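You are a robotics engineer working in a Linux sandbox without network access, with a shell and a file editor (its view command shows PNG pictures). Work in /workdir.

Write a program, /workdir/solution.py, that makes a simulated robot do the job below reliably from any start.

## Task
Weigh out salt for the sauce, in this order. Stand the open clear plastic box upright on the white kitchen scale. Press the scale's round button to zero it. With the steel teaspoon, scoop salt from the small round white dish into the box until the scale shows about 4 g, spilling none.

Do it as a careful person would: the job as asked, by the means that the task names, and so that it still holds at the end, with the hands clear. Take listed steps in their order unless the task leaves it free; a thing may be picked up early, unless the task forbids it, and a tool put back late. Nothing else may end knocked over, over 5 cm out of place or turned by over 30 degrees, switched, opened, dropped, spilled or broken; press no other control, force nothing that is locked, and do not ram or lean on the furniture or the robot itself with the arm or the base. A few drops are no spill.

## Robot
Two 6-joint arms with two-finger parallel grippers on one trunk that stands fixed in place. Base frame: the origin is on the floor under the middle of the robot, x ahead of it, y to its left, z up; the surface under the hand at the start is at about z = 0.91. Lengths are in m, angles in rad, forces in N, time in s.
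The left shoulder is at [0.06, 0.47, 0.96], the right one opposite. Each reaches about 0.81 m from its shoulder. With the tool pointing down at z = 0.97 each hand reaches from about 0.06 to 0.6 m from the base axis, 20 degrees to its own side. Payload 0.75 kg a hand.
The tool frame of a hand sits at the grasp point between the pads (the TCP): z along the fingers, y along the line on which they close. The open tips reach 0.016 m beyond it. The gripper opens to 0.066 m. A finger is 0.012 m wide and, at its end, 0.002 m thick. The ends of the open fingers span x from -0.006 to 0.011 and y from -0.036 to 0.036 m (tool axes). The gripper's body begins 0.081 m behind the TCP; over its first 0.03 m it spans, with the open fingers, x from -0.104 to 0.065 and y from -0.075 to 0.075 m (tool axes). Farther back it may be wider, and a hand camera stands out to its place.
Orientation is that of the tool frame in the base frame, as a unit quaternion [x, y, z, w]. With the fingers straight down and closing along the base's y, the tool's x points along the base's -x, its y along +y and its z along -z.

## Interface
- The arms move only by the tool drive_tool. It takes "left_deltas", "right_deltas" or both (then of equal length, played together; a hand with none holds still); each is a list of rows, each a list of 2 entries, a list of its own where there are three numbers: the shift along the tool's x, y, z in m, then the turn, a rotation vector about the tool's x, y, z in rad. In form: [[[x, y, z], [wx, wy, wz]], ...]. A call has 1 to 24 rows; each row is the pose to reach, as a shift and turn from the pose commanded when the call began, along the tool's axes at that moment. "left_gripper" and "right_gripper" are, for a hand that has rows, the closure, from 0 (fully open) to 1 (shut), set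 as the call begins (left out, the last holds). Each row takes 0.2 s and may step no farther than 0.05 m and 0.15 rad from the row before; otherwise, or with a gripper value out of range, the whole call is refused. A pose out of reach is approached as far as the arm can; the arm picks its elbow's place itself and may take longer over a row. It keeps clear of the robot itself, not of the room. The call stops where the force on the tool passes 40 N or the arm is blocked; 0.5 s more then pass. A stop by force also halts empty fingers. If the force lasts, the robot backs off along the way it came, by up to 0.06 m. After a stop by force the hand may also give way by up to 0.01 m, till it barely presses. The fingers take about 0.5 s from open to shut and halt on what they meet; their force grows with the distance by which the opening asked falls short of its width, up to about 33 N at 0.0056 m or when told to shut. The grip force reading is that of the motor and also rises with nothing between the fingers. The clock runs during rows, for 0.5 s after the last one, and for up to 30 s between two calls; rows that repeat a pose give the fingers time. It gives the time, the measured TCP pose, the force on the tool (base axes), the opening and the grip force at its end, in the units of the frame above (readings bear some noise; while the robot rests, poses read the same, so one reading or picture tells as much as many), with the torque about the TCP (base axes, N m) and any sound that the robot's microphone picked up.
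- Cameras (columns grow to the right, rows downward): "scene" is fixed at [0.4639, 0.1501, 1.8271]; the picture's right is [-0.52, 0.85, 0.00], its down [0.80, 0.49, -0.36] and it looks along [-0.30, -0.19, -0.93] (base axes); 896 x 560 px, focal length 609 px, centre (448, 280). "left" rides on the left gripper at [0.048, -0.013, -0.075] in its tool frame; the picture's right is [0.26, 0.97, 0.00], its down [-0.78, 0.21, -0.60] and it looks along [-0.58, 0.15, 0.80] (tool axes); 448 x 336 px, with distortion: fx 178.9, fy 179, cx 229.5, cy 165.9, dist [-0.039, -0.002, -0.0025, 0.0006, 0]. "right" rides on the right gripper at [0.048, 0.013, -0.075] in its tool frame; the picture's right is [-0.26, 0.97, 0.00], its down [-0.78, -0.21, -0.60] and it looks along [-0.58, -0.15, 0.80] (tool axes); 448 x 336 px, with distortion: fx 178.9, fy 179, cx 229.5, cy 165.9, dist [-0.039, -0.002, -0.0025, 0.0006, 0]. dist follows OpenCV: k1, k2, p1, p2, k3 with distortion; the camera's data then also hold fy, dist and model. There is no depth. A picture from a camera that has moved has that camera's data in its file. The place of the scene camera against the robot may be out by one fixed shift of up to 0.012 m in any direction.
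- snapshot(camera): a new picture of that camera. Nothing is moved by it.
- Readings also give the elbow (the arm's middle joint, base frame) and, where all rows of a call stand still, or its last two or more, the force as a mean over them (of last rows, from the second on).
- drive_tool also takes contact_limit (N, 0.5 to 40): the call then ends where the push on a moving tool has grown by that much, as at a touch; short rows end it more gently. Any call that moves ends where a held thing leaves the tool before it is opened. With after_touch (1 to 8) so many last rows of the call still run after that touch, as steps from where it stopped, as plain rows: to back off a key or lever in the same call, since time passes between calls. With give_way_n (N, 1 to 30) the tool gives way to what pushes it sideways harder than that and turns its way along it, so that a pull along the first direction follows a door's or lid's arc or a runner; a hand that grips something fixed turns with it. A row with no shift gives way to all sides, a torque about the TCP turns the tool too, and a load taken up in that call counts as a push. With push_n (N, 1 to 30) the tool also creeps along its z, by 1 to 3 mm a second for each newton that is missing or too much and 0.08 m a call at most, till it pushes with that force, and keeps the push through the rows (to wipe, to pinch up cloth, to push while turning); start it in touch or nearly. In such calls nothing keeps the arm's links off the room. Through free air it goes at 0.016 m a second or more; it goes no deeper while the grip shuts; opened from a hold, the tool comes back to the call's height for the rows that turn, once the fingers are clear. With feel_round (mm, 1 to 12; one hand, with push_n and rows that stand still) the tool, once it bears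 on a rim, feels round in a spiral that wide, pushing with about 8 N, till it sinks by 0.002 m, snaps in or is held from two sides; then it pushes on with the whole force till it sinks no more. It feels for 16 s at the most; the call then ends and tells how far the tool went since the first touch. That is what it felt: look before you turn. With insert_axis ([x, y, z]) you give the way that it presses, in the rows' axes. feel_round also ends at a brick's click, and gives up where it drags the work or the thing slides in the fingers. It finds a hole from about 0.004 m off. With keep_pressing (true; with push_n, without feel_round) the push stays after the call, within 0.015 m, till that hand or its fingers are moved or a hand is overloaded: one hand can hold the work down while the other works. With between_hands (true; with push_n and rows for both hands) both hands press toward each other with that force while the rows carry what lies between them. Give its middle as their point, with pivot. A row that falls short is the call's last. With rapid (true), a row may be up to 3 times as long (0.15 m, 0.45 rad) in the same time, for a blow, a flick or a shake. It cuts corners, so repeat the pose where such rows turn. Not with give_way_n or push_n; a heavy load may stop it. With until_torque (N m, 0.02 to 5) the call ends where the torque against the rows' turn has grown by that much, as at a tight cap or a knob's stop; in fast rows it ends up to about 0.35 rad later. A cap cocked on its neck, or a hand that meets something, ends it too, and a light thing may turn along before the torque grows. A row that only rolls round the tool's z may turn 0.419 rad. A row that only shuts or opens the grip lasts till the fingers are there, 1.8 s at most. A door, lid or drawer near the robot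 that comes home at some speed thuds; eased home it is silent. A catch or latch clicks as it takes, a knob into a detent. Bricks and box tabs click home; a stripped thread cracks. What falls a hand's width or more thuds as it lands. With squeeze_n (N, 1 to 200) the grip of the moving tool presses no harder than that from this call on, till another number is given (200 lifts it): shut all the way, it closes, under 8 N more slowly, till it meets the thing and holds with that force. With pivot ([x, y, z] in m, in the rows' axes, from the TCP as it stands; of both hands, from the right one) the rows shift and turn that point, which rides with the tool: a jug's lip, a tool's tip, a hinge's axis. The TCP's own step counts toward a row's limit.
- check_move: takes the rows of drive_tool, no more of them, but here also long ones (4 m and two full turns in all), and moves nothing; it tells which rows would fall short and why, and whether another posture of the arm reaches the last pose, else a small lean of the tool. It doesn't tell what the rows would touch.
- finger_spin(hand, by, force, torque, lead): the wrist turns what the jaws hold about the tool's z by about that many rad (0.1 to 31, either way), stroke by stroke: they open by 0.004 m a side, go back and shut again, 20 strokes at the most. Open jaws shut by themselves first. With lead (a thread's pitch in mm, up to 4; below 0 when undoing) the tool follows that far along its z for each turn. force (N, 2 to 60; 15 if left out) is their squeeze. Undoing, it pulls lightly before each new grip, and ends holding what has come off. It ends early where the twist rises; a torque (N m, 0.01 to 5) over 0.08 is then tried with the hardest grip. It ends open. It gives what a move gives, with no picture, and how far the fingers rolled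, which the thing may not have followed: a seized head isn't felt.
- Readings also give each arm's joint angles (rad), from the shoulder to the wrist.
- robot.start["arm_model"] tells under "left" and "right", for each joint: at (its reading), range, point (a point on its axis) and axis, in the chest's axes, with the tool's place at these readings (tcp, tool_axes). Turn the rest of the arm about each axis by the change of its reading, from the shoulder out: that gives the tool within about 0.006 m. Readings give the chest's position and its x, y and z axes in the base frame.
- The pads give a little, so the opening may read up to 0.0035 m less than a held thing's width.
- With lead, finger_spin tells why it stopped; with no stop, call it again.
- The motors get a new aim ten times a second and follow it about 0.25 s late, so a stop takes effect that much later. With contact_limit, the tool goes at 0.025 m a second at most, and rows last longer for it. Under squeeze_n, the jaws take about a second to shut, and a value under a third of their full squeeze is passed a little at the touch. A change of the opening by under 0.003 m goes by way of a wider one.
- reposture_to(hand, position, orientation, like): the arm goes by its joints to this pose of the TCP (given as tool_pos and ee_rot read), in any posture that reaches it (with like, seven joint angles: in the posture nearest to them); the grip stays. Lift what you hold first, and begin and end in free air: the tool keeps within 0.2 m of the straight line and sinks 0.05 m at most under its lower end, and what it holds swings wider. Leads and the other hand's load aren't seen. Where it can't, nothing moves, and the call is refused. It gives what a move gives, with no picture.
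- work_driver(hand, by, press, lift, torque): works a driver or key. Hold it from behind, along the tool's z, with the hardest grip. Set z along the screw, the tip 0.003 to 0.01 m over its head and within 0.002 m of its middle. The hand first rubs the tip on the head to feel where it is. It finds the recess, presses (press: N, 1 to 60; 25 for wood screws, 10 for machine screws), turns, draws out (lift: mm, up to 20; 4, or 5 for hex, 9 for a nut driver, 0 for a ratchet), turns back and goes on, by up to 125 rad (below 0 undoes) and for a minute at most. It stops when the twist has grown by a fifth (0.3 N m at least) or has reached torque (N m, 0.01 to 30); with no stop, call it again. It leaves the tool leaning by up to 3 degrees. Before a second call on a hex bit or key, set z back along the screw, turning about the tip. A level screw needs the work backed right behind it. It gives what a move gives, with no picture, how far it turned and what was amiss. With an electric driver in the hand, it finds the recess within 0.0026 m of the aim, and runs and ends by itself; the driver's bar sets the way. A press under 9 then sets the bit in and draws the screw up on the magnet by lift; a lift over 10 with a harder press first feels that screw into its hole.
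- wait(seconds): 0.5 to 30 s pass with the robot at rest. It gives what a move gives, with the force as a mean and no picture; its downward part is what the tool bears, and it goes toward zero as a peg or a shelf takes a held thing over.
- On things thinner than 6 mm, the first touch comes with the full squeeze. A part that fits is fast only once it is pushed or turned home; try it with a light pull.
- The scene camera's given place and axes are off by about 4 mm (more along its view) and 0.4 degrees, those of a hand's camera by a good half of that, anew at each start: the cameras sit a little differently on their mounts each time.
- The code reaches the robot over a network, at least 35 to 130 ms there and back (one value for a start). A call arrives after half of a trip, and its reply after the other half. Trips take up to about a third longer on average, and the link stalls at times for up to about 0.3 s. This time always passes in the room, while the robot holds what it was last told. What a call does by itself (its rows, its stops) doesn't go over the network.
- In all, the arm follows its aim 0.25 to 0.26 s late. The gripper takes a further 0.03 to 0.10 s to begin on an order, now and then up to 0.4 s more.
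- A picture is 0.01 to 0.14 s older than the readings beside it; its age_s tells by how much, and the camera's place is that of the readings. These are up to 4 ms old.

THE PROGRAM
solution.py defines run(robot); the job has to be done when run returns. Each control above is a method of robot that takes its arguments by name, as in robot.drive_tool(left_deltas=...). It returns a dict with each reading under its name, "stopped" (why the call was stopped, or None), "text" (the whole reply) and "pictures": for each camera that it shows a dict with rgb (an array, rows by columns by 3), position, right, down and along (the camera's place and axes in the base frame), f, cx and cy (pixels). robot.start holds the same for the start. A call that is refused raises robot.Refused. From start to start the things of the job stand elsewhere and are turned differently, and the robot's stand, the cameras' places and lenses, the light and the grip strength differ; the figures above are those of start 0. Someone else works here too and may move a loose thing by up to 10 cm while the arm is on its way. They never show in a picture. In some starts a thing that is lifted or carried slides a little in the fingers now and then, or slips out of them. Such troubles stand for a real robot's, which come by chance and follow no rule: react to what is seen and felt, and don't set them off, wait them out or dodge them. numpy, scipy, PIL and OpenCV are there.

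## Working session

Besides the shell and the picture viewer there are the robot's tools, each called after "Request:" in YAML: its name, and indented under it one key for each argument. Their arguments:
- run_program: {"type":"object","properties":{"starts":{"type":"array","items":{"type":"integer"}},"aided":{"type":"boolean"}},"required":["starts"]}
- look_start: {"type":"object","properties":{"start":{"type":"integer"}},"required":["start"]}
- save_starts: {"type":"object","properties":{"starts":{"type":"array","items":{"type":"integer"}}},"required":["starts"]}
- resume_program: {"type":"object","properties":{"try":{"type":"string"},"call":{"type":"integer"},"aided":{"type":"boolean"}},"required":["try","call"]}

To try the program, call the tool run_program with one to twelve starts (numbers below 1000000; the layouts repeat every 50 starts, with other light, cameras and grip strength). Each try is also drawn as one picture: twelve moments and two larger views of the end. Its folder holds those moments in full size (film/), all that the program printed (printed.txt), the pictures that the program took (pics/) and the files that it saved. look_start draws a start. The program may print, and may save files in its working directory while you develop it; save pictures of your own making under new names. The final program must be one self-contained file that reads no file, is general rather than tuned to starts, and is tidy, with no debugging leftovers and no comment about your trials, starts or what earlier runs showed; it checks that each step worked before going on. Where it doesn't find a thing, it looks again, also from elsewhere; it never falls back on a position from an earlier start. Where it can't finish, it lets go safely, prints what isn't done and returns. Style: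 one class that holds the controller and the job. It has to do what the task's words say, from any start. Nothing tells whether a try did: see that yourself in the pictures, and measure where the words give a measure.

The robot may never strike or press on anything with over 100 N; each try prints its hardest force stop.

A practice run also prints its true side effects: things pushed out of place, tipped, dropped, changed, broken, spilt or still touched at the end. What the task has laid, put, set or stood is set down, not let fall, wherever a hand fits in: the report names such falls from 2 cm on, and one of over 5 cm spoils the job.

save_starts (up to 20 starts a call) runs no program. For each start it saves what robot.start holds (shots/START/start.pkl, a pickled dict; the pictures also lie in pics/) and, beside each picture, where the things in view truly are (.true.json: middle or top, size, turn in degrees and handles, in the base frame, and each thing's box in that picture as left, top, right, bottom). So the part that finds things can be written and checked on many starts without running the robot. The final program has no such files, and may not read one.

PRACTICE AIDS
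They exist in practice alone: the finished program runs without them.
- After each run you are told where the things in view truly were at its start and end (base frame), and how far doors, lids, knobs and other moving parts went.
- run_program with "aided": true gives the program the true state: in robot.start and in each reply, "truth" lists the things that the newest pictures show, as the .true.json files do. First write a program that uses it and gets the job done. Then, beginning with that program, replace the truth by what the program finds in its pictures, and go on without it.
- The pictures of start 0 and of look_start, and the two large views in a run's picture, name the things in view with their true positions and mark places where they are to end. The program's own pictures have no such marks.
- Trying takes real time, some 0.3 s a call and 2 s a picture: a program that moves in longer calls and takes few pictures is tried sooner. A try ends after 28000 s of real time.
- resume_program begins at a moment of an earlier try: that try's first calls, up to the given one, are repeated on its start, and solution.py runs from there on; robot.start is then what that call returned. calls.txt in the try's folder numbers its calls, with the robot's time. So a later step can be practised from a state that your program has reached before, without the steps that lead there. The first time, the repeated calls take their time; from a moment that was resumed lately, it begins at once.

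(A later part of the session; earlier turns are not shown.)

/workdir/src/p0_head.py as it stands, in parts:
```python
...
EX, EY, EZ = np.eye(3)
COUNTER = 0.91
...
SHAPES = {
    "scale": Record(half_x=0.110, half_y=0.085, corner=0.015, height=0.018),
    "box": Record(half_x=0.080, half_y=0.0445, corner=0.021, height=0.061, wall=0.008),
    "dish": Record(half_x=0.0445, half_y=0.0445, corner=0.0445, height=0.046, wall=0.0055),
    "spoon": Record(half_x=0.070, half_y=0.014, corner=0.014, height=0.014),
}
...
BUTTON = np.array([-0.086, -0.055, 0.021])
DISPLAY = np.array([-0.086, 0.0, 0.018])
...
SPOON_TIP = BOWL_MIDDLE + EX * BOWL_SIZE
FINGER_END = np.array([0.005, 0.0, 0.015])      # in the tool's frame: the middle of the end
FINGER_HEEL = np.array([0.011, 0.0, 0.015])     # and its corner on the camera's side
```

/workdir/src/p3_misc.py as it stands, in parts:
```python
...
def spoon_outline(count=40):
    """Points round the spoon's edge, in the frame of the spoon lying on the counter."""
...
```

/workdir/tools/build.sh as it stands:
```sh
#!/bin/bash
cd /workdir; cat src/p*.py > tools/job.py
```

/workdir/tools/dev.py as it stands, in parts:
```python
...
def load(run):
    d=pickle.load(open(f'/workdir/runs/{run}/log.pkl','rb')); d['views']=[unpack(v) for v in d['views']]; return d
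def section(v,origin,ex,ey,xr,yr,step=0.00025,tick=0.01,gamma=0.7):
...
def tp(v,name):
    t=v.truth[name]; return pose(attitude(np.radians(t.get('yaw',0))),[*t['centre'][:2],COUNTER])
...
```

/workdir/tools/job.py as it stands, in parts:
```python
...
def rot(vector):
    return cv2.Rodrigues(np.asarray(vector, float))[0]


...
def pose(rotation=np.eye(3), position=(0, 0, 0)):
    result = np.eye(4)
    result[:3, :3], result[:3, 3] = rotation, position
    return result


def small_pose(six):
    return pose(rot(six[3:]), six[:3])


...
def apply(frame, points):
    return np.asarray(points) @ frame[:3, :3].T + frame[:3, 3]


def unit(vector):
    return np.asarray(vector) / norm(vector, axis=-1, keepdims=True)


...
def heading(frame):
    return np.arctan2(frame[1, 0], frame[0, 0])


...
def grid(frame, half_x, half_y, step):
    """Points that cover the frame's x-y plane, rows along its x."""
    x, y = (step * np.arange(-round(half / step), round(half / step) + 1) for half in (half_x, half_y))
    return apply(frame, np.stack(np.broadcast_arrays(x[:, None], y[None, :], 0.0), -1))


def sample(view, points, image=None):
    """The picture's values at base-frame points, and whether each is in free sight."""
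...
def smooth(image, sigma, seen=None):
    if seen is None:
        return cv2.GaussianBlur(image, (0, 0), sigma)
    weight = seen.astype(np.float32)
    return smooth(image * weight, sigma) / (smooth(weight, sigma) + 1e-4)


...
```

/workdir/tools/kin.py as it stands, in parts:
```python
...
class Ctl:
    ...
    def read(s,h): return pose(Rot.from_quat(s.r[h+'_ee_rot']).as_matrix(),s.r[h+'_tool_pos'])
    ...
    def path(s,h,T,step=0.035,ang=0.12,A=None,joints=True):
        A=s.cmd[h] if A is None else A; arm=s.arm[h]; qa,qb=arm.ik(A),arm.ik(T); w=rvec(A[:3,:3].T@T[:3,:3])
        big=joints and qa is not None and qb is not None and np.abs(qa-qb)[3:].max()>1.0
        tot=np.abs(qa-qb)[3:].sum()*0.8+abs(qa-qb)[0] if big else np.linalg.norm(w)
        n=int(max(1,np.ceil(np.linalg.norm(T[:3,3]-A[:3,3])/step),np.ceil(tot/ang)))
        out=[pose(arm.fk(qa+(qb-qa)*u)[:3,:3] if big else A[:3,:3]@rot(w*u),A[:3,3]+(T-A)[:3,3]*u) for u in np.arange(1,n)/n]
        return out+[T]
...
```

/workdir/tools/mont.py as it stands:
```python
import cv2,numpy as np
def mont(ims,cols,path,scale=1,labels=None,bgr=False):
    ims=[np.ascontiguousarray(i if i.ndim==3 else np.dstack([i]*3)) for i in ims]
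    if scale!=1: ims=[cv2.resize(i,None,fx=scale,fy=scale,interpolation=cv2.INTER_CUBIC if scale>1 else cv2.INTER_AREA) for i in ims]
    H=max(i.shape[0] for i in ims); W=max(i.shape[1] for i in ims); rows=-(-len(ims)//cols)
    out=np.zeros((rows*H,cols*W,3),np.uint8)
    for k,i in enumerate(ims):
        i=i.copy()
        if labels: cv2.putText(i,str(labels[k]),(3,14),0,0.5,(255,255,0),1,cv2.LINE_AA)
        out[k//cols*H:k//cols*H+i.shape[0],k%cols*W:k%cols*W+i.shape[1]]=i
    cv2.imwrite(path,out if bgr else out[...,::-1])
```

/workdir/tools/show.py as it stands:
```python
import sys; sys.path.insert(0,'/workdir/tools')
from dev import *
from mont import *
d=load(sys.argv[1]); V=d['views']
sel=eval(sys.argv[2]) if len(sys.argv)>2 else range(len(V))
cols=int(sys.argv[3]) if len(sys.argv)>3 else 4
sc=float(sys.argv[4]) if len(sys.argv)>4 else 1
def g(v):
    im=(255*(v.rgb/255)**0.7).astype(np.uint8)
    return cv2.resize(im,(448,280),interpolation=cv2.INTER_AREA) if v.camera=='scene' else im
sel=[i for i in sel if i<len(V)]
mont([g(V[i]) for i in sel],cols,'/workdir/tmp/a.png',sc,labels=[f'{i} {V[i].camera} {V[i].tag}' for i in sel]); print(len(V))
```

View /workdir/tmp/b.png

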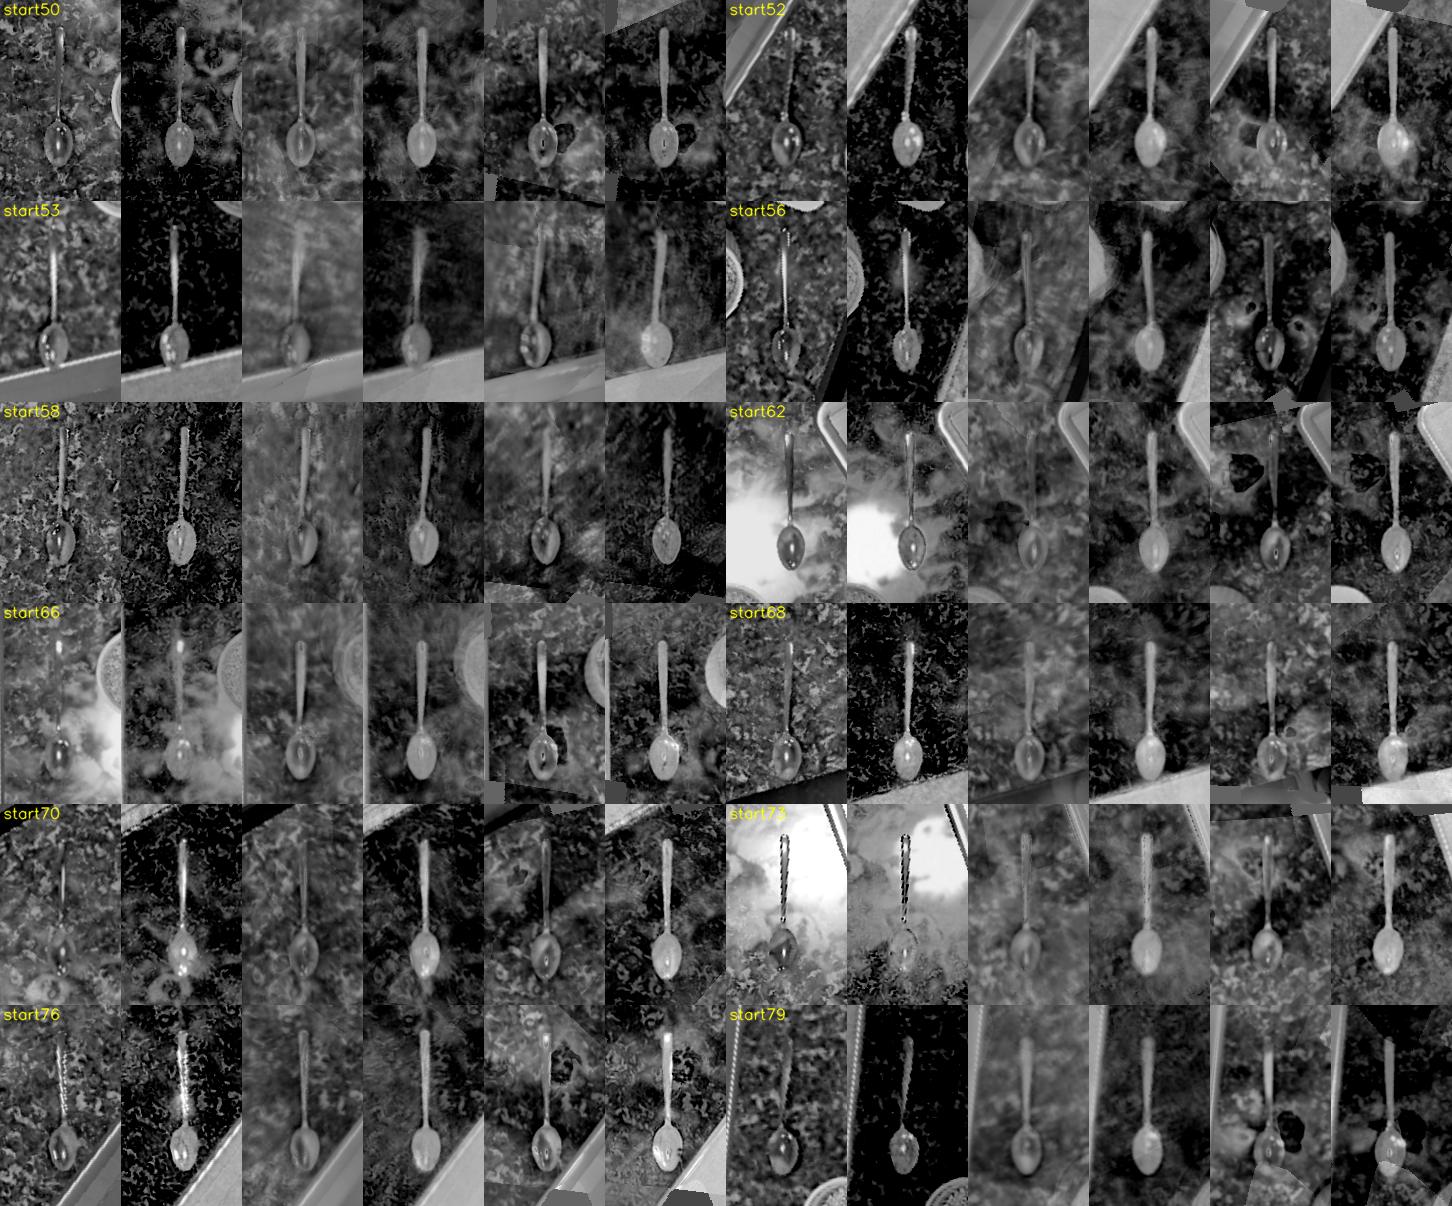

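View /workdir/tmp/a.png

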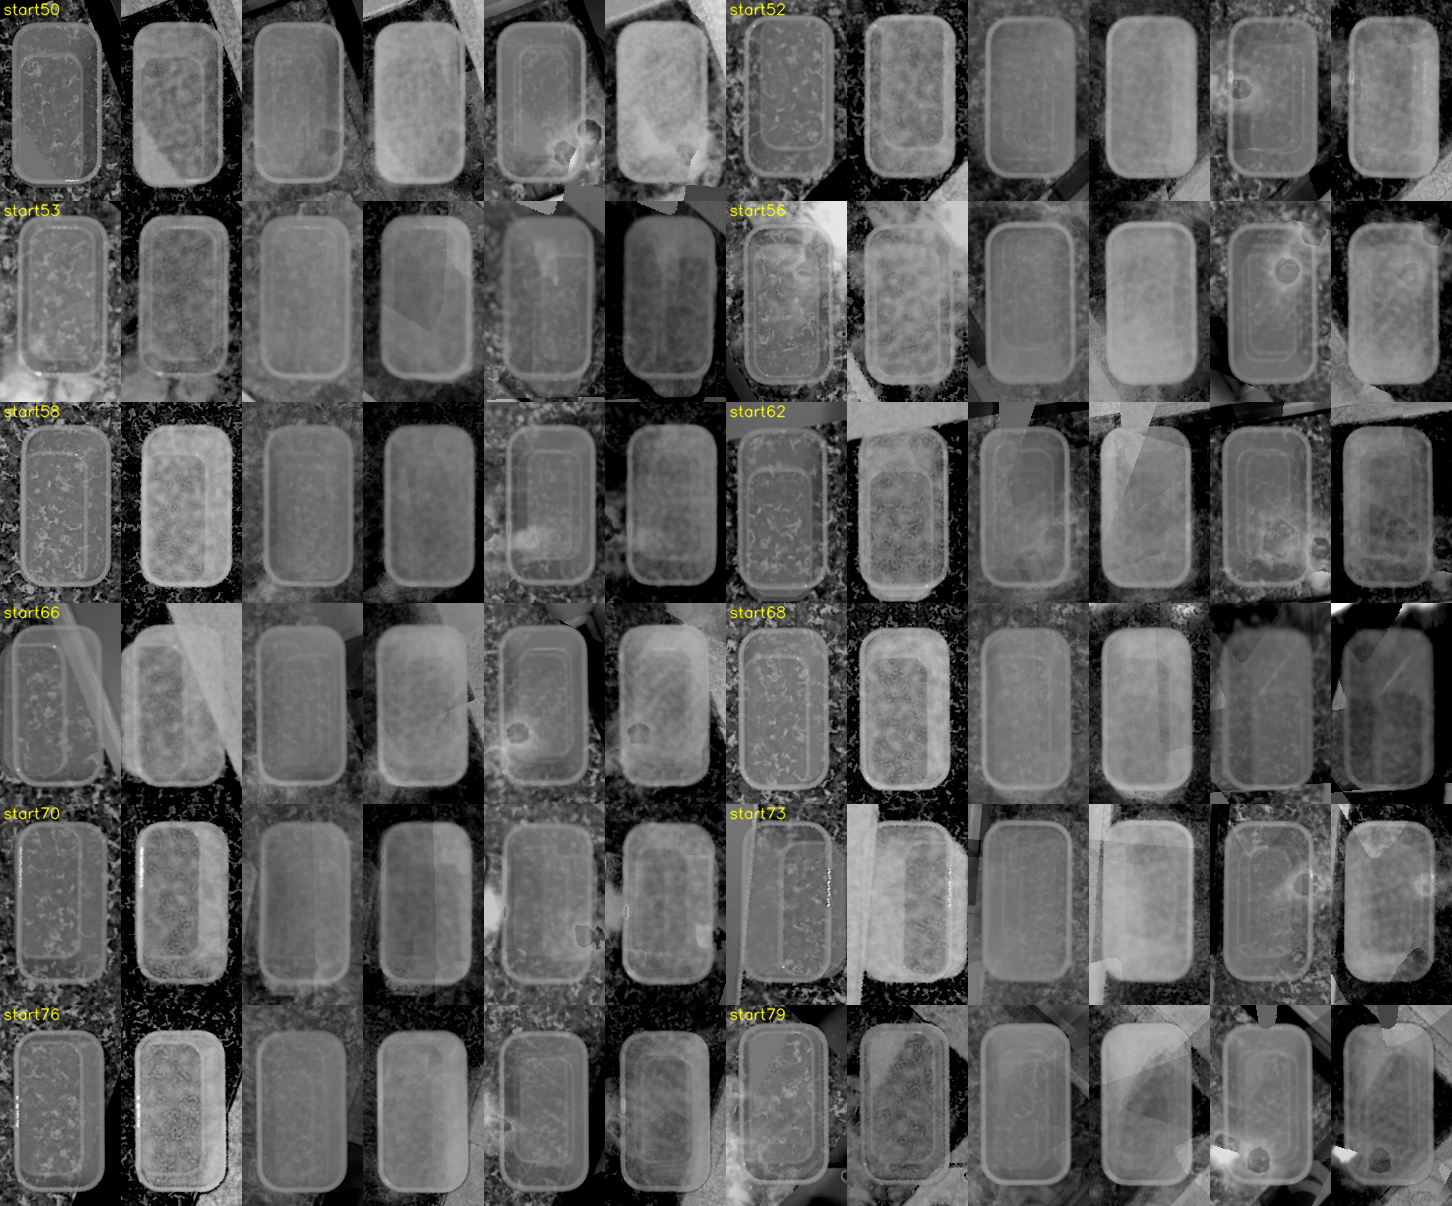

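```bash
cd /workdir && cat > src/p4_find.py <<'E'
# ---------------------------------------------------------- finding things

def rounded_outline(half_x, half_y, corner, height, spacing=0.007):
    """Evenly spaced points round a rounded rectangle, counterclockwise."""
    turn = np.linspace(0, 2 * np.pi, 65)[:-1] + np.pi / 64
    ring = np.c_[np.cos(turn), np.sin(turn)]
    ring = ring * corner + np.sign(ring) * [half_x - corner, half_y - corner]
    return resampled(np.c_[ring, np.full(len(ring), height)], spacing)


def resampled(loop, spacing):
    loop = np.vstack([loop, loop[:1]])
    along = np.r_[0, np.cumsum(norm(np.diff(loop, axis=0), axis=1))]
    stops = np.linspace(0, along[-1], int(along[-1] / spacing), endpoint=False)
    return np.transpose([np.interp(stops, along, column) for column in loop.T])


def edge_model(loops, cue, contrast, height, turn, least):
    """Edge points with normals toward the lighter side, which lies left of each loop."""
    tangents = np.vstack([np.roll(loop, -1, 0) - np.roll(loop, 1, 0) for loop in loops])
    return Record(points=np.vstack(loops), normals=unit(np.cross(EZ, tangents)), cue=np.float32(cue),
                  contrast=contrast, height=height, turn=turn, least=least)


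def make_models():
    """How each thing shows: its edges, in which mix of brightness and paleness, and how surely."""
    def rim(name, inset=0.0):
        shape = SHAPES[name]
        return rounded_outline(shape.half_x - inset, shape.half_y - inset, shape.corner - inset, shape.height)

    button = rounded_outline(0.009, 0.009, 0.009, 0.0, 0.003)[::-1] + BUTTON
    display = rounded_outline(0.012, 0.030, 0.001, 0.0)[::-1] + DISPLAY
    return {
        "scale": edge_model([rim("scale"), button, display], (1.0, 0.0), 0.25, 0.018, 2 * np.pi, 0.55),
        "box": edge_model([rim("box"), rim("box", 0.005)[::-2]], (0.6, 1.0), 0.08, 0.061, np.pi, 0.5),
        "dish": edge_model([rim("dish"), rim("dish", 0.005)[::-1]], (1.0, 0.0), 0.2, 0.046, 0.0, 0.55),
        "spoon": edge_model([resampled(spoon_outline()[::-1], 0.004)], (0.0, 1.0), 0.07, 0.007, 2 * np.pi, 0.5),
    }


def cue_image(view, model):
    """The model's mix of brightness and of paleness, which sets steel off from the brown counter."""
    levels = np.log(view.rgb + 8)
    return smooth(np.dstack([levels.mean(2), levels[..., 2] - levels[..., 0]]) @ model.cue, 0.6)


def trust(view, points):
    """How much a view counts at each point: by its detail there, and not where hidden or glaring."""
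    rays = points - view.frame[:3, 3]
    detail = view.lens[0, 0] ** 2 * np.abs(rays[..., 2]) / norm(rays, axis=-1) ** 3 * 1e-6
    rgb, seen = sample(view, points)
    return (np.minimum(detail, 1.5) * seen * np.clip((252 - rgb.max(-1)) / 30, 0.05, 1)).astype(np.float32)


def rough_places(model, views, middle, half_x, half_y, count=4):
    """The likeliest poses of a thing that stands in a region, from the views' joint edges."""
    step, margin = 0.002, int(norm(model.points[:, :2], axis=1).max() / 0.002) + 2
    points = grid(pose(position=middle + EZ * model.height), half_x + margin * step, half_y + margin * step, step)
    slopes, total = 0, 0.02
    for view in views:
        weight = cv2.erode(trust(view, points), np.ones((5, 5)))
        values = smooth(sample(view, points, cue_image(view, model))[0], 0.7)
        slopes, total = slopes + np.array(np.gradient(values)) * weight, total + weight
    ways = np.arange(32) * np.pi / 16
    edges = [np.tanh(2 * (np.cos(way) * slopes[0] + np.sin(way) * slopes[1]) / total / model.contrast)
             .astype(np.float32) for way in ways]
    rows, columns = np.array(points.shape[:2]) - 2 * margin
    best, yaws = np.full((rows, columns), -np.inf), np.zeros((rows, columns))
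    for yaw in np.arange(0, model.turn + 0.01, 0.06):
        score = np.zeros((rows, columns), np.float32)
        shifts = np.round(model.points @ rot(EZ * yaw).T / step).astype(int) + margin
        facing = np.round((np.arctan2(model.normals[:, 1], model.normals[:, 0]) + yaw) * 16 / np.pi)
        for (i, j, _), way in zip(shifts, facing.astype(int) % 32):
            score += edges[way][i:i + rows, j:j + columns]
        yaws[score > best] = yaw
        best = np.maximum(best, score)
    places = []
    for _ in range(count):
        i, j = np.unravel_index(best.argmax(), best.shape)
        places.append(pose(rot(EZ * yaws[i, j]), points[i + margin, j + margin] - EZ * model.height))
        best[max(i - 5, 0):i + 6, max(j - 5, 0):j + 6] = -np.inf
    return places


def fit_edges(model, views, frame, freedoms=FLAT_MOVES):
    """The pose near this one that fits the views best, how well (0 to 1), and the share in sight."""
    images = [cue_image(view, model) for view in views]
    probes = model.points + np.multiply.outer([0.0007, 0.0018, -0.0007, -0.0018], model.normals)
    for size in (2.0, 0.6):
        weights = np.array([trust(view, apply(frame, probes)).min(0) for view in views])
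        total = weights.sum(0)
        if np.mean(total > 0) < 0.1:
            return Record(frame=frame, score=0.0, seen=0.0)

        def misfit(shifts):
            points = apply(frame @ small_pose(shifts @ freedoms), probes)
            steps = sum(weight * ([0.5, 0.5, -0.5, -0.5] @ sample(view, points, image)[0])
                        for view, image, weight in zip(views, images, weights) if weight.any())
            return -np.tanh(steps[total > 0] / total[total > 0] / model.contrast).mean()

        simplex = size * np.vstack([np.zeros(len(freedoms)), np.eye(len(freedoms))])
        fit = minimize(misfit, simplex[0], method="Nelder-Mead",
                       options=dict(initial_simplex=simplex, xatol=0.1, fatol=0.002))
        frame = frame @ small_pose(fit.x @ freedoms)
    return Record(frame=frame, score=-fit.fun, seen=np.mean(total > 0))


E
python3 - <<'E'
s=open('/workdir/src/p0_head.py').read()
s=s.replace("FINGER_END = ","FLAT_MOVES = np.diag([0.001, 0.001, 0, 0, 0, 0.015])[[0, 1, 5]]\nFINGER_END = ",1)
open('/workdir/src/p0_head.py','w').write(s)
E
tools/build.sh
cat > tmp/z.py <<'E'
import sys,glob,time; sys.path.insert(0,'/workdir/tools')
from dev import *
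np.set_printoptions(precision=1,suppress=True,linewidth=190,sign=' ')
M=make_models(); N=dict(scale='kitchen scale',box='food box',dish='salt dish',spoon='teaspoon')
for run in sorted(glob.glob('runs/011_*')):
    d=load(run[5:]); V=d['views']; out=run[9:]; t=time.time()
    for name,m in M.items():
        T=tp(V[12],N[name])@pose(rot(EZ*np.pi/2*(name=='scale')))
        fits=[fit_edges(m,V[:13],f) for f in rough_places(m,V[:13],np.array([.47,0,COUNTER]),.27,.42)]
        fits.sort(key=lambda f:-f.score*min(1,f.seen/.7)); b=fits[0]
        other=[f.score*min(1,f.seen/.7) for f in fits if norm(f.frame[:3,3]-b.frame[:3,3])>.02]
        c=fit_edges(m,[v for v in V if v.tag==name and v.camera!='scene'],b.frame)
        dy=lambda A,B:(np.degrees(heading(A)-heading(B))+np.degrees(m.turn)/2)%np.degrees(m.turn)-np.degrees(m.turn)/2 if m.turn else 0
        out+=' | %s %.2f/%.2f %s %.0f; %.2f %s %.1f'%(name[:2],b.score,max(other+[0]),(b.frame-T)[:2,3]*1000,dy(b.frame,T),c.score,(c.frame-b.frame)[:2,3]*1000,dy(c.frame,b.frame))
    print(out,'%.0fs'%(time.time()-t))
E
python3 tmp/z.py
```

```text
start50 | sc 0.90/0.41 [ 3.8  0.8] -0; 0.88 [-0.1 -0.3] 0.2 | bo 0.92/0.55 [ 4.1  0.9] -0; 0.85 [-0.6 -0.3] 0.2 | di 0.87/0.30 [ 4.6  1.1] 0; 0.84 [ 0.1 -0. ] 0.0 | sp 0.92/0.66 [ 4.7  0.5] -0; 0.95 [ 0.3 -0.1] -0.2 8s
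start52 | sc 0.90/0.41 [ 4.   1.2] 0; 0.89 [ 0.1 -0.3] 0.1 | bo 0.86/0.50 [ 3.3  1.1] -0; 0.88 [ 0.5 -0.7] 0.9 | di 0.91/0.28 [ 4.3  1. ] 0; 0.87 [-0.2  0.2] 0.0 | sp 0.93/0.65 [ 5.1  1.5] -0; 0.91 [-0.   0.1] 0.0 8s
start53 | sc 0.86/0.41 [ 2.7 -3.8] -0; 0.87 [ 0.2  0.3] -0.2 | bo 0.81/0.50 [ 0.3 -4.7] 0; 0.84 [-1.5 -0. ] -0.8 | di 0.83/0.25 [ 4.1 -3.6] 0; 0.84 [ 0.1  0.3] 0.0 | sp 0.75/0.46 [ 5.6 -6. ] -0; 0.85 [ 0.4  0.8] -0.1 7s
start56 | sc 0.89/0.42 [ 1.8  0.2] 0; 0.88 [-0.1  0.3] 0.1 | bo 0.90/0.55 [ 2.1  1.1] 1; 0.89 [ 0.6 -0.2] -1.0 | di 0.91/0.26 [ 1.2 -0.1] 0; 0.86 [-0.7  0.2] 0.0 | sp 0.90/0.63 [ 1.6 -0.9] 1; 0.93 [ 0.1 -0.4] 0.0 7s
start58 | sc 0.89/0.43 [-1.2 -5.4] -0; 0.88 [ 0.3  0. ] -0.4 | bo 0.91/0.53 [-3.9 -5.8] 0; 0.92 [ 0.7 -0.6] -0.5 | di 0.93/0.30 [ 1.6 -5.1] 0; 0.86 [ 0. -0.] 0.0 | sp 0.94/0.80 [ 1.7 -7.2] 0; 0.97 [ 0.  -0.9] -0.5 6s
start62 | sc 0.91/0.43 [ 2.8  4.1] 1; 0.89 [-0.1 -0.2] 0.1 | bo 0.91/0.47 [ 4.2  4.5] 1; 0.89 [ 0.2 -0.1] -1.0 | di 0.87/0.23 [ 1.4  4.5] 0; 0.84 [ 0.2  0.1] 0.0 | sp 0.87/0.76 [-0.6  4.9] 1; 0.97 [ 1.  -0.7] 0.1 7s
start66 | sc 0.92/0.43 [-3.5  1.9] 1; 0.90 [ 0.2 -0.1] -0.4 | bo 0.88/0.51 [-2.   2.2] 0; 0.87 [ 0.7 -0.5] 0.5 | di 0.87/0.25 [-5.7  2.1] 0; 0.88 [-0.3 -0.3] 0.0 | sp 0.93/0.68 [-4.7  1.9] 1; 0.94 [-0.4 -0.2] 0.1 7s
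start68 | sc 0.89/0.43 [-6.1  1.4] 0; 0.87 [ 0.4 -0. ] -0.0 | bo 0.83/0.51 [-6.4  1.8] 1; 0.69 [ 1.   0.8] 0.1 | di 0.85/0.31 [-6.9  1.5] 0; 0.83 [-0.2  0.2] 0.0 | sp 0.92/0.55 [-6.   0.5] 0; 0.91 [ 0.3 -0.2] -0.2 8s
start70 | sc 0.92/0.43 [ 2.1 -1.1] -0; 0.88 [ 0.1 -0.1] -0.4 | bo 0.85/0.54 [ 1.  -2.6] -1; 0.85 [ 0.6  0.1] -0.2 | di 0.86/0.26 [ 3.2 -1.8] 0; 0.87 [ 0.2  0.2] 0.0 | sp 0.96/0.75 [ 2.8 -0.2] -0; 0.98 [ 0.3 -0. ] 0.0 7s
start73 | sc 0.92/0.44 [-2.5 -1.4] -0; 0.90 [-0.2 -0.2] -0.1 | bo 0.85/0.46 [-4.  -1.5] -1; 0.87 [ 0.7 -1. ] -0.0 | di 0.88/0.31 [-2.4 -1.2] 0; 0.90 [ 0.1  0. ] 0.0 | sp 0.83/0.65 [-2.4 -2.1] -0; 0.90 [-0.2  0.1] -0.3 7s
start76 | sc 0.88/0.42 [-5.8 -1.3] 0; 0.89 [ 0.1 -0. ] 0.1 | bo 0.86/0.53 [-6.3 -1.3] -0; 0.88 [ 0.9 -0.3] 0.3 | di 0.89/0.23 [-5.1 -1.2] 0; 0.87 [-1.4  0.5] 0.0 | sp 0.97/0.77 [-5.7 -1.7] 0; 0.96 [-0.3 -0.2] 0.1 7s
start79 | sc 0.89/0.43 [ 1.5  1.7] 0; 0.91 [ 0.2 -0.1] 0.0 | bo 0.92/0.51 [ 2.5  1.7] 0; 0.87 [ 0.3 -1.2] -0.0 | di 0.86/0.22 [ 0.5  1.1] 0; 0.85 [ 0.1  0.4] 0.0 | sp 0.92/0.33 [ 1.1  2. ] 0; 0.93 [ 0.3 -0.1] 0.0 8s
```

```bash
cd /workdir && python3 tools/show.py 007_start34 "range(13,33)" 5 0.8
```

```text
34
```

View /workdir/tmp/a.png

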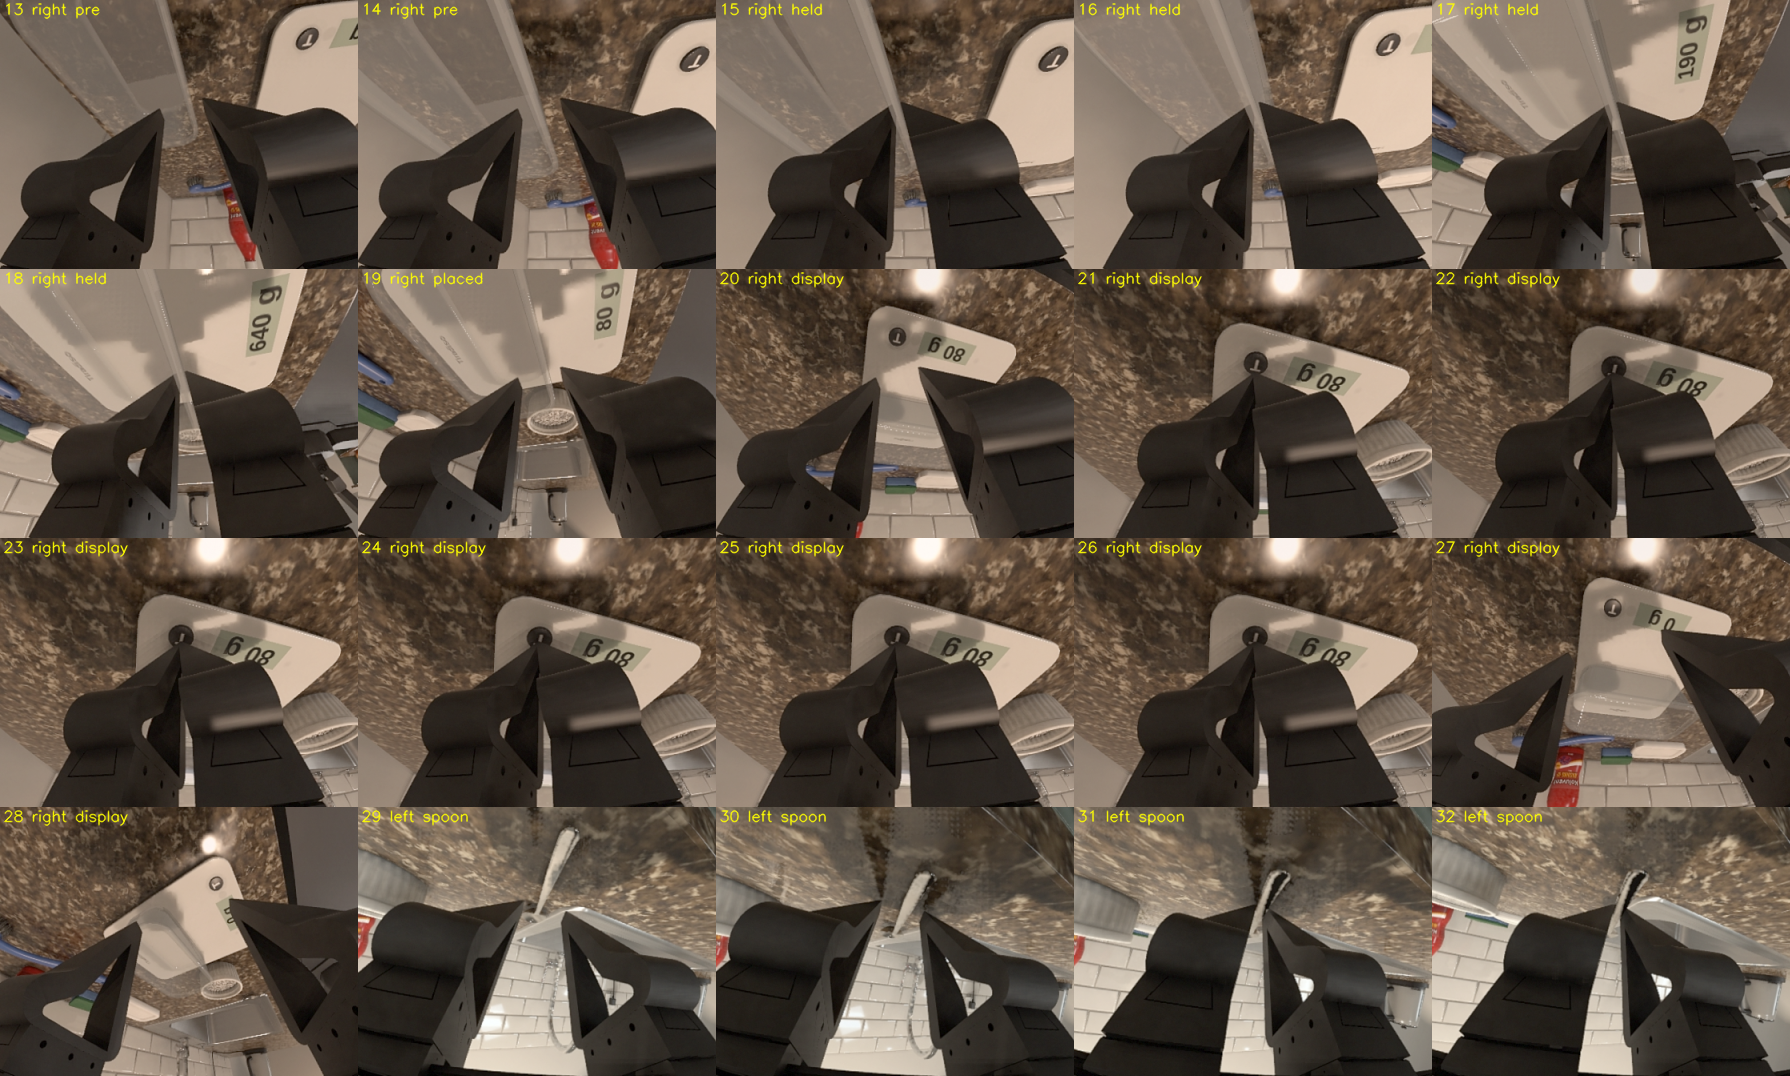

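```bash
cd /workdir && find / -iname "*.ttf" -o -iname "*.otf" 2>/dev/null | head -20; python3 -c "import cv2,PIL;print(cv2.__version__,PIL.__version__)"
cat > tmp/z.py <<'E'
import sys,glob,time; sys.path.insert(0,'/workdir/tools')
from dev import *
from mont import *
M=make_models(); ims=[]
for run,sel in (('007_start34',[17,18,19,20,21,27]),('010_start34',[2,10,24,38]),('011_start50',[15,16]),('011_start68',[15,16]),('011_start76',[15,16])):
    d=load(run); V=d['views']; S=tp(V[-1],'kitchen scale')@pose(rot(EZ*np.pi/2))
    for i in sel:
        v=V[i]; f=fit_edges(M['scale'],[v],S); f=fit_edges(M['scale'],[v],f.frame)
        ims.append(section(v,apply(f.frame,DISPLAY),-f.frame[:3,1],f.frame[:3,0],(-.04,.04),(-.016,.016),step=.0002,tick=0.01))
mont(ims,4,'tmp/a.png',1)
E
python3 tmp/z.py
```

```text
4.12.0 12.3.0
```

View /workdir/tmp/a.png

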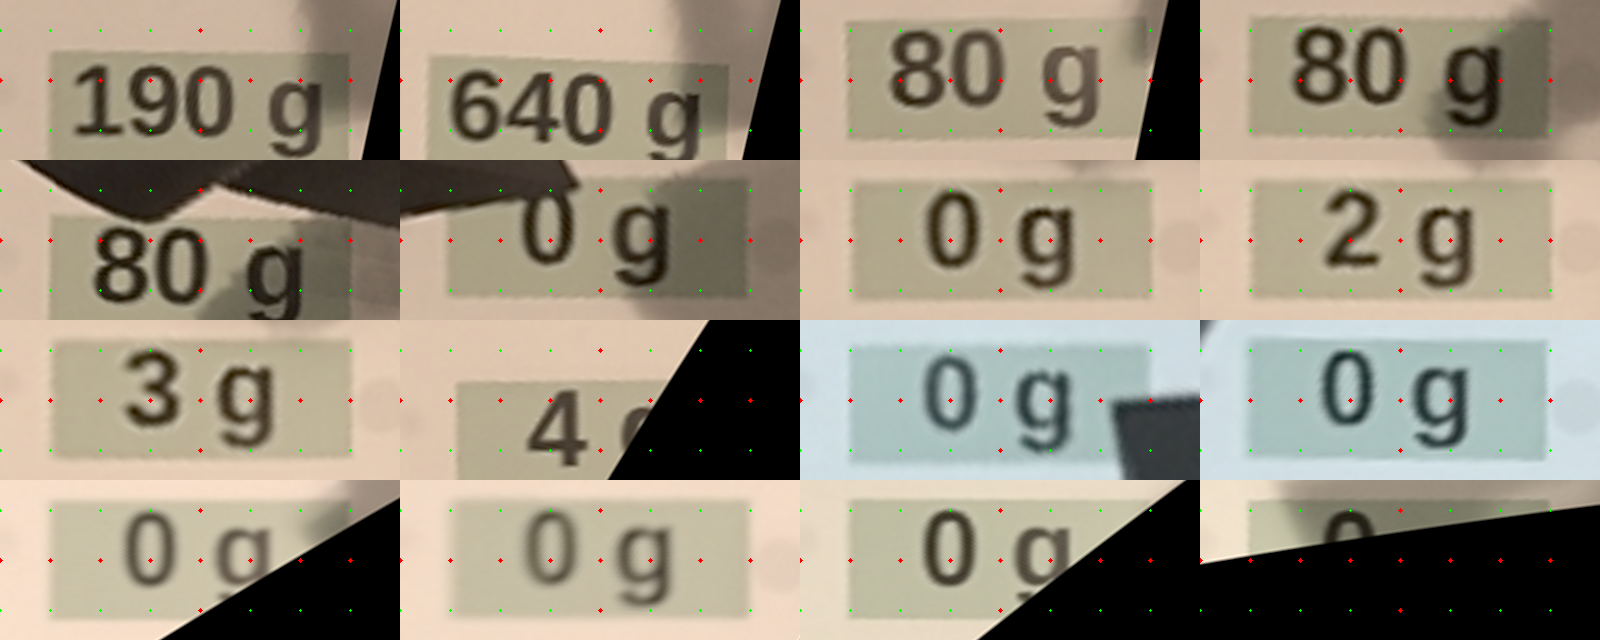

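```bash
cd /workdir && cat >> src/p4_find.py <<'E'
def glyph_picture(strokes):
    """A character of the display, at two pixels to the millimetre."""
    picture = np.zeros((46 * 4, 26 * 4), np.uint8)
    for stroke in strokes.split("/"):
        points = np.array([[int(digit, 36) for digit in point] for point in stroke.split()])
        cv2.polylines(picture, [np.int32(points * 7.5 + [22, 22])], False, 255, 20)
    return smooth(cv2.resize(picture, (26, 46), interpolation=cv2.INTER_AREA).astype(np.float32), 1.0)


def read_grams(view, scale):
    """The number on the scale's display, or None where it can't be made out."""
    rgb, seen = sample(view, grid(scale @ pose(rot(EZ * np.pi), DISPLAY), 0.018, 0.045, 0.0005))
    grey = smooth(rgb.mean(2), 0.7)
    ink = 1 - grey / (cv2.morphologyEx(grey, cv2.MORPH_CLOSE, np.ones((13, 13))) + 1)
    scores = {key: cv2.matchTemplate(ink, glyph_picture(strokes), cv2.TM_CCOEFF_NORMED)
              for key, strokes in GLYPHS.items()}
    units = scores.pop("g")[:, 80:]
    row, column = np.unravel_index(units.argmax(), units.shape)
    if units.max() < 0.65:
        return None
    text, rows = "", slice(max(row - 2, 0), row + 3)
    for left in np.arange(column + 80 - 36.5, 2, -23.6).astype(int):
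        cell = np.s_[row + 2:row + 34, left + 3:left + 23]
        if not seen[cell].all():
            return None
        if text and np.percentile(ink[cell], 95) < 0.5 * np.percentile(ink, 98):
            break
        ranks = sorted((score[rows, left - 2:left + 4].max(), key) for key, score in scores.items())
        if ranks[-1][0] < max(0.65, ranks[-2][0] + 0.02):
            return None
        text = ranks[-1][1] + text
    return int(text) if text.removeprefix("-").isdigit() else None


E
python3 - <<'E'
s=open('/workdir/src/p0_head.py').read()
s=s.rstrip('\n')+'''

# The display's characters as strokes; a point is a column and a row, in base 36.
GLYPHS = {
    "0": "40 61 73 86 87 7a 6c 4d 2c 1a 07 06 13 21 40",
    "1": "13 50 5d/1d 8d",
    "2": "03 11 40 71 83 76 29 0d 8d",
    "3": "03 11 40 71 83 75 46 36/46 77 89 7c 4d 1c 0a",
    "4": "7d 70 60 09 0a 9a",
    "5": "80 10 16 35 55 76 89 7c 4d 1c 0a",
    "6": "82 71 40 11 05 09 1c 4d 7c 89 76 45 16 08",
    "7": "00 80 55 39 3d",
    "8": "46 15 03 11 40 71 83 75 46 17 09 1c 4d 7c 89 77 46",
    "9": "0b 1c 4d 7c 88 84 71 40 11 04 17 48 77 85",
    "-": "59 89",
    "g": "83 8e 7h 4i 1h/86 64 33 15 08 1b 3d 6c 8a",
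}


'''
open('/workdir/src/p0_head.py','w').write(s)
E
tools/build.sh
cat > tmp/z.py <<'E'
import sys,glob,time; sys.path.insert(0,'/workdir/tools')
from dev import *
import job
from mont import *
M=make_models(); ims=[]
src=open('tools/job.py').read(); a=src.index('def read_grams'); b=src.index('\n\n\n',a)
dbg=src[a:b].replace("        if ranks[-1][0] <","        DBG.append('%s%.2f/%s%.2f'%(ranks[-1][1],ranks[-1][0],ranks[-2][1],ranks[-2][0]))\n        if ranks[-1][0] <").replace("    if units.max() <","    DBG.append('g%.2f'%units.max())\n    if units.max() <")
DBG=[]; exec(dbg)
for run,sel in (('007_start34',[17,18,19,20,21,27]),('010_start34',[2,3,10,15,24,30,35]),('011_start50',[15,16]),('011_start68',[15,16]),('011_start76',[15,16]),('011_start58',[0,7,8,15,16])):
    d=load(run); V=d['views']; S=tp(V[-1],'kitchen scale')@pose(rot(EZ*np.pi/2))
    S=fit_edges(M['scale'],V[:13],S).frame; S=fit_edges(M['scale'],V[:13],S).frame
    for i in sel:
        DBG.clear(); print(run,i,read_grams(V[i],S),DBG)
mont([np.dstack([glyph_picture(s).astype(np.uint8)]*3) for s in GLYPHS.values()],12,'tmp/a.png',4)
E
python3 tmp/z.py
```

```text
007_start34 17 190 ['g0.93', '00.96/60.86', '90.89/80.81', '10.91/30.68']
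007_start34 18 None ['g0.93', '00.95/60.85', '40.93/80.54', '60.80/80.79']
007_start34 19 80 ['g0.90', '00.88/60.84', '80.90/60.86']
007_start34 20 80 ['g0.92', '00.88/60.84', '80.91/60.86']
007_start34 21 80 ['g0.91', '00.87/90.83', '80.91/60.85']
007_start34 27 0 ['g0.88', '00.81/90.76']
010_start34 2 0 ['g0.68', '00.78/60.72']
010_start34 3 0 ['g0.67', '00.78/60.72']
010_start34 10 2 ['g0.67', '20.80/90.57']
010_start34 15 2 ['g0.68', '20.81/90.57']
010_start34 24 2 ['g0.69', '20.73/30.69']
010_start34 30 2 ['g0.67', '20.73/30.67']
010_start34 35 4 ['g0.70', '40.89/10.69']
011_start50 15 0 ['g0.90', '00.90/90.85']
011_start50 16 None ['g0.91', '00.89/90.85']
011_start68 15 0 ['g0.76', '00.90/90.85']
011_start68 16 0 ['g0.92', '00.91/90.86']
011_start76 15 0 ['g0.74', '00.88/90.84']
011_start76 16 None ['g0.38']
011_start58 0 0 ['g0.90', '00.86/60.83']
011_start58 7 None ['g0.86']
011_start58 8 None ['g0.89']
011_start58 15 0 ['g0.65', '00.88/60.85']
011_start58 16 None ['g0.92']
```

```bash
cd /workdir && cat > tmp/z.py <<'E'
import sys,glob,time; sys.path.insert(0,'/workdir/tools')
from dev import *
from mont import *
M=make_models(); ims=[]
for run,sel in (('007_start34',[17,18,19,20]),('010_start34',[2,10,24,35])):
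    d=load(run); V=d['views']; S0=tp(V[-1],'kitchen scale')@pose(rot(EZ*np.pi/2))
    for i in sel:
        v=V[i]; S=fit_edges(M['scale'],[v],S0).frame; S=fit_edges(M['scale'],[v],S).frame
        rgb, seen = sample(v, grid(S @ pose(rot(EZ * np.pi), DISPLAY), 0.018, 0.045, 0.0005))
        grey = smooth(rgb.mean(2), 0.7)
        ink = 1 - grey / (cv2.morphologyEx(grey, cv2.MORPH_CLOSE, np.ones((13, 13))) + 1)
        im=np.dstack([(ink*400).clip(0,255)]*3)
        sc=cv2.matchTemplate(ink, glyph_picture(GLYPHS['g']), cv2.TM_CCOEFF_NORMED); r,c=np.unravel_index(sc[:,80:].argmax(),sc[:,80:].shape); c+=80
        im[r:r+46,c:c+26,0]=glyph_picture(GLYPHS['g']); txt={17:'190',18:'640',19:'80',20:'80',2:'0',10:'2',24:'3',35:'4'}[i]
        for k,ch in enumerate(txt[::-1]):
            l=int(round(c-36.5-23.6*k)); im[r:r+46,l:l+26,0]=np.maximum(glyph_picture(GLYPHS[ch]),0)
        ims.append(cv2.resize(im[5:68,30:150].astype(np.uint8),None,fx=4,fy=4,interpolation=cv2.INTER_CUBIC)); print(sc.max(),r,c)
mont(ims,4,'tmp/a.png',1)
E
python3 tmp/z.py
```

```text
0.9336614 27 115
0.6994328 27 107
0.9033053 14 105
0.918089 14 106
0.9062769 15 95
0.9045042 14 95
0.9119818 14 95
0.8937859 14 95
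```

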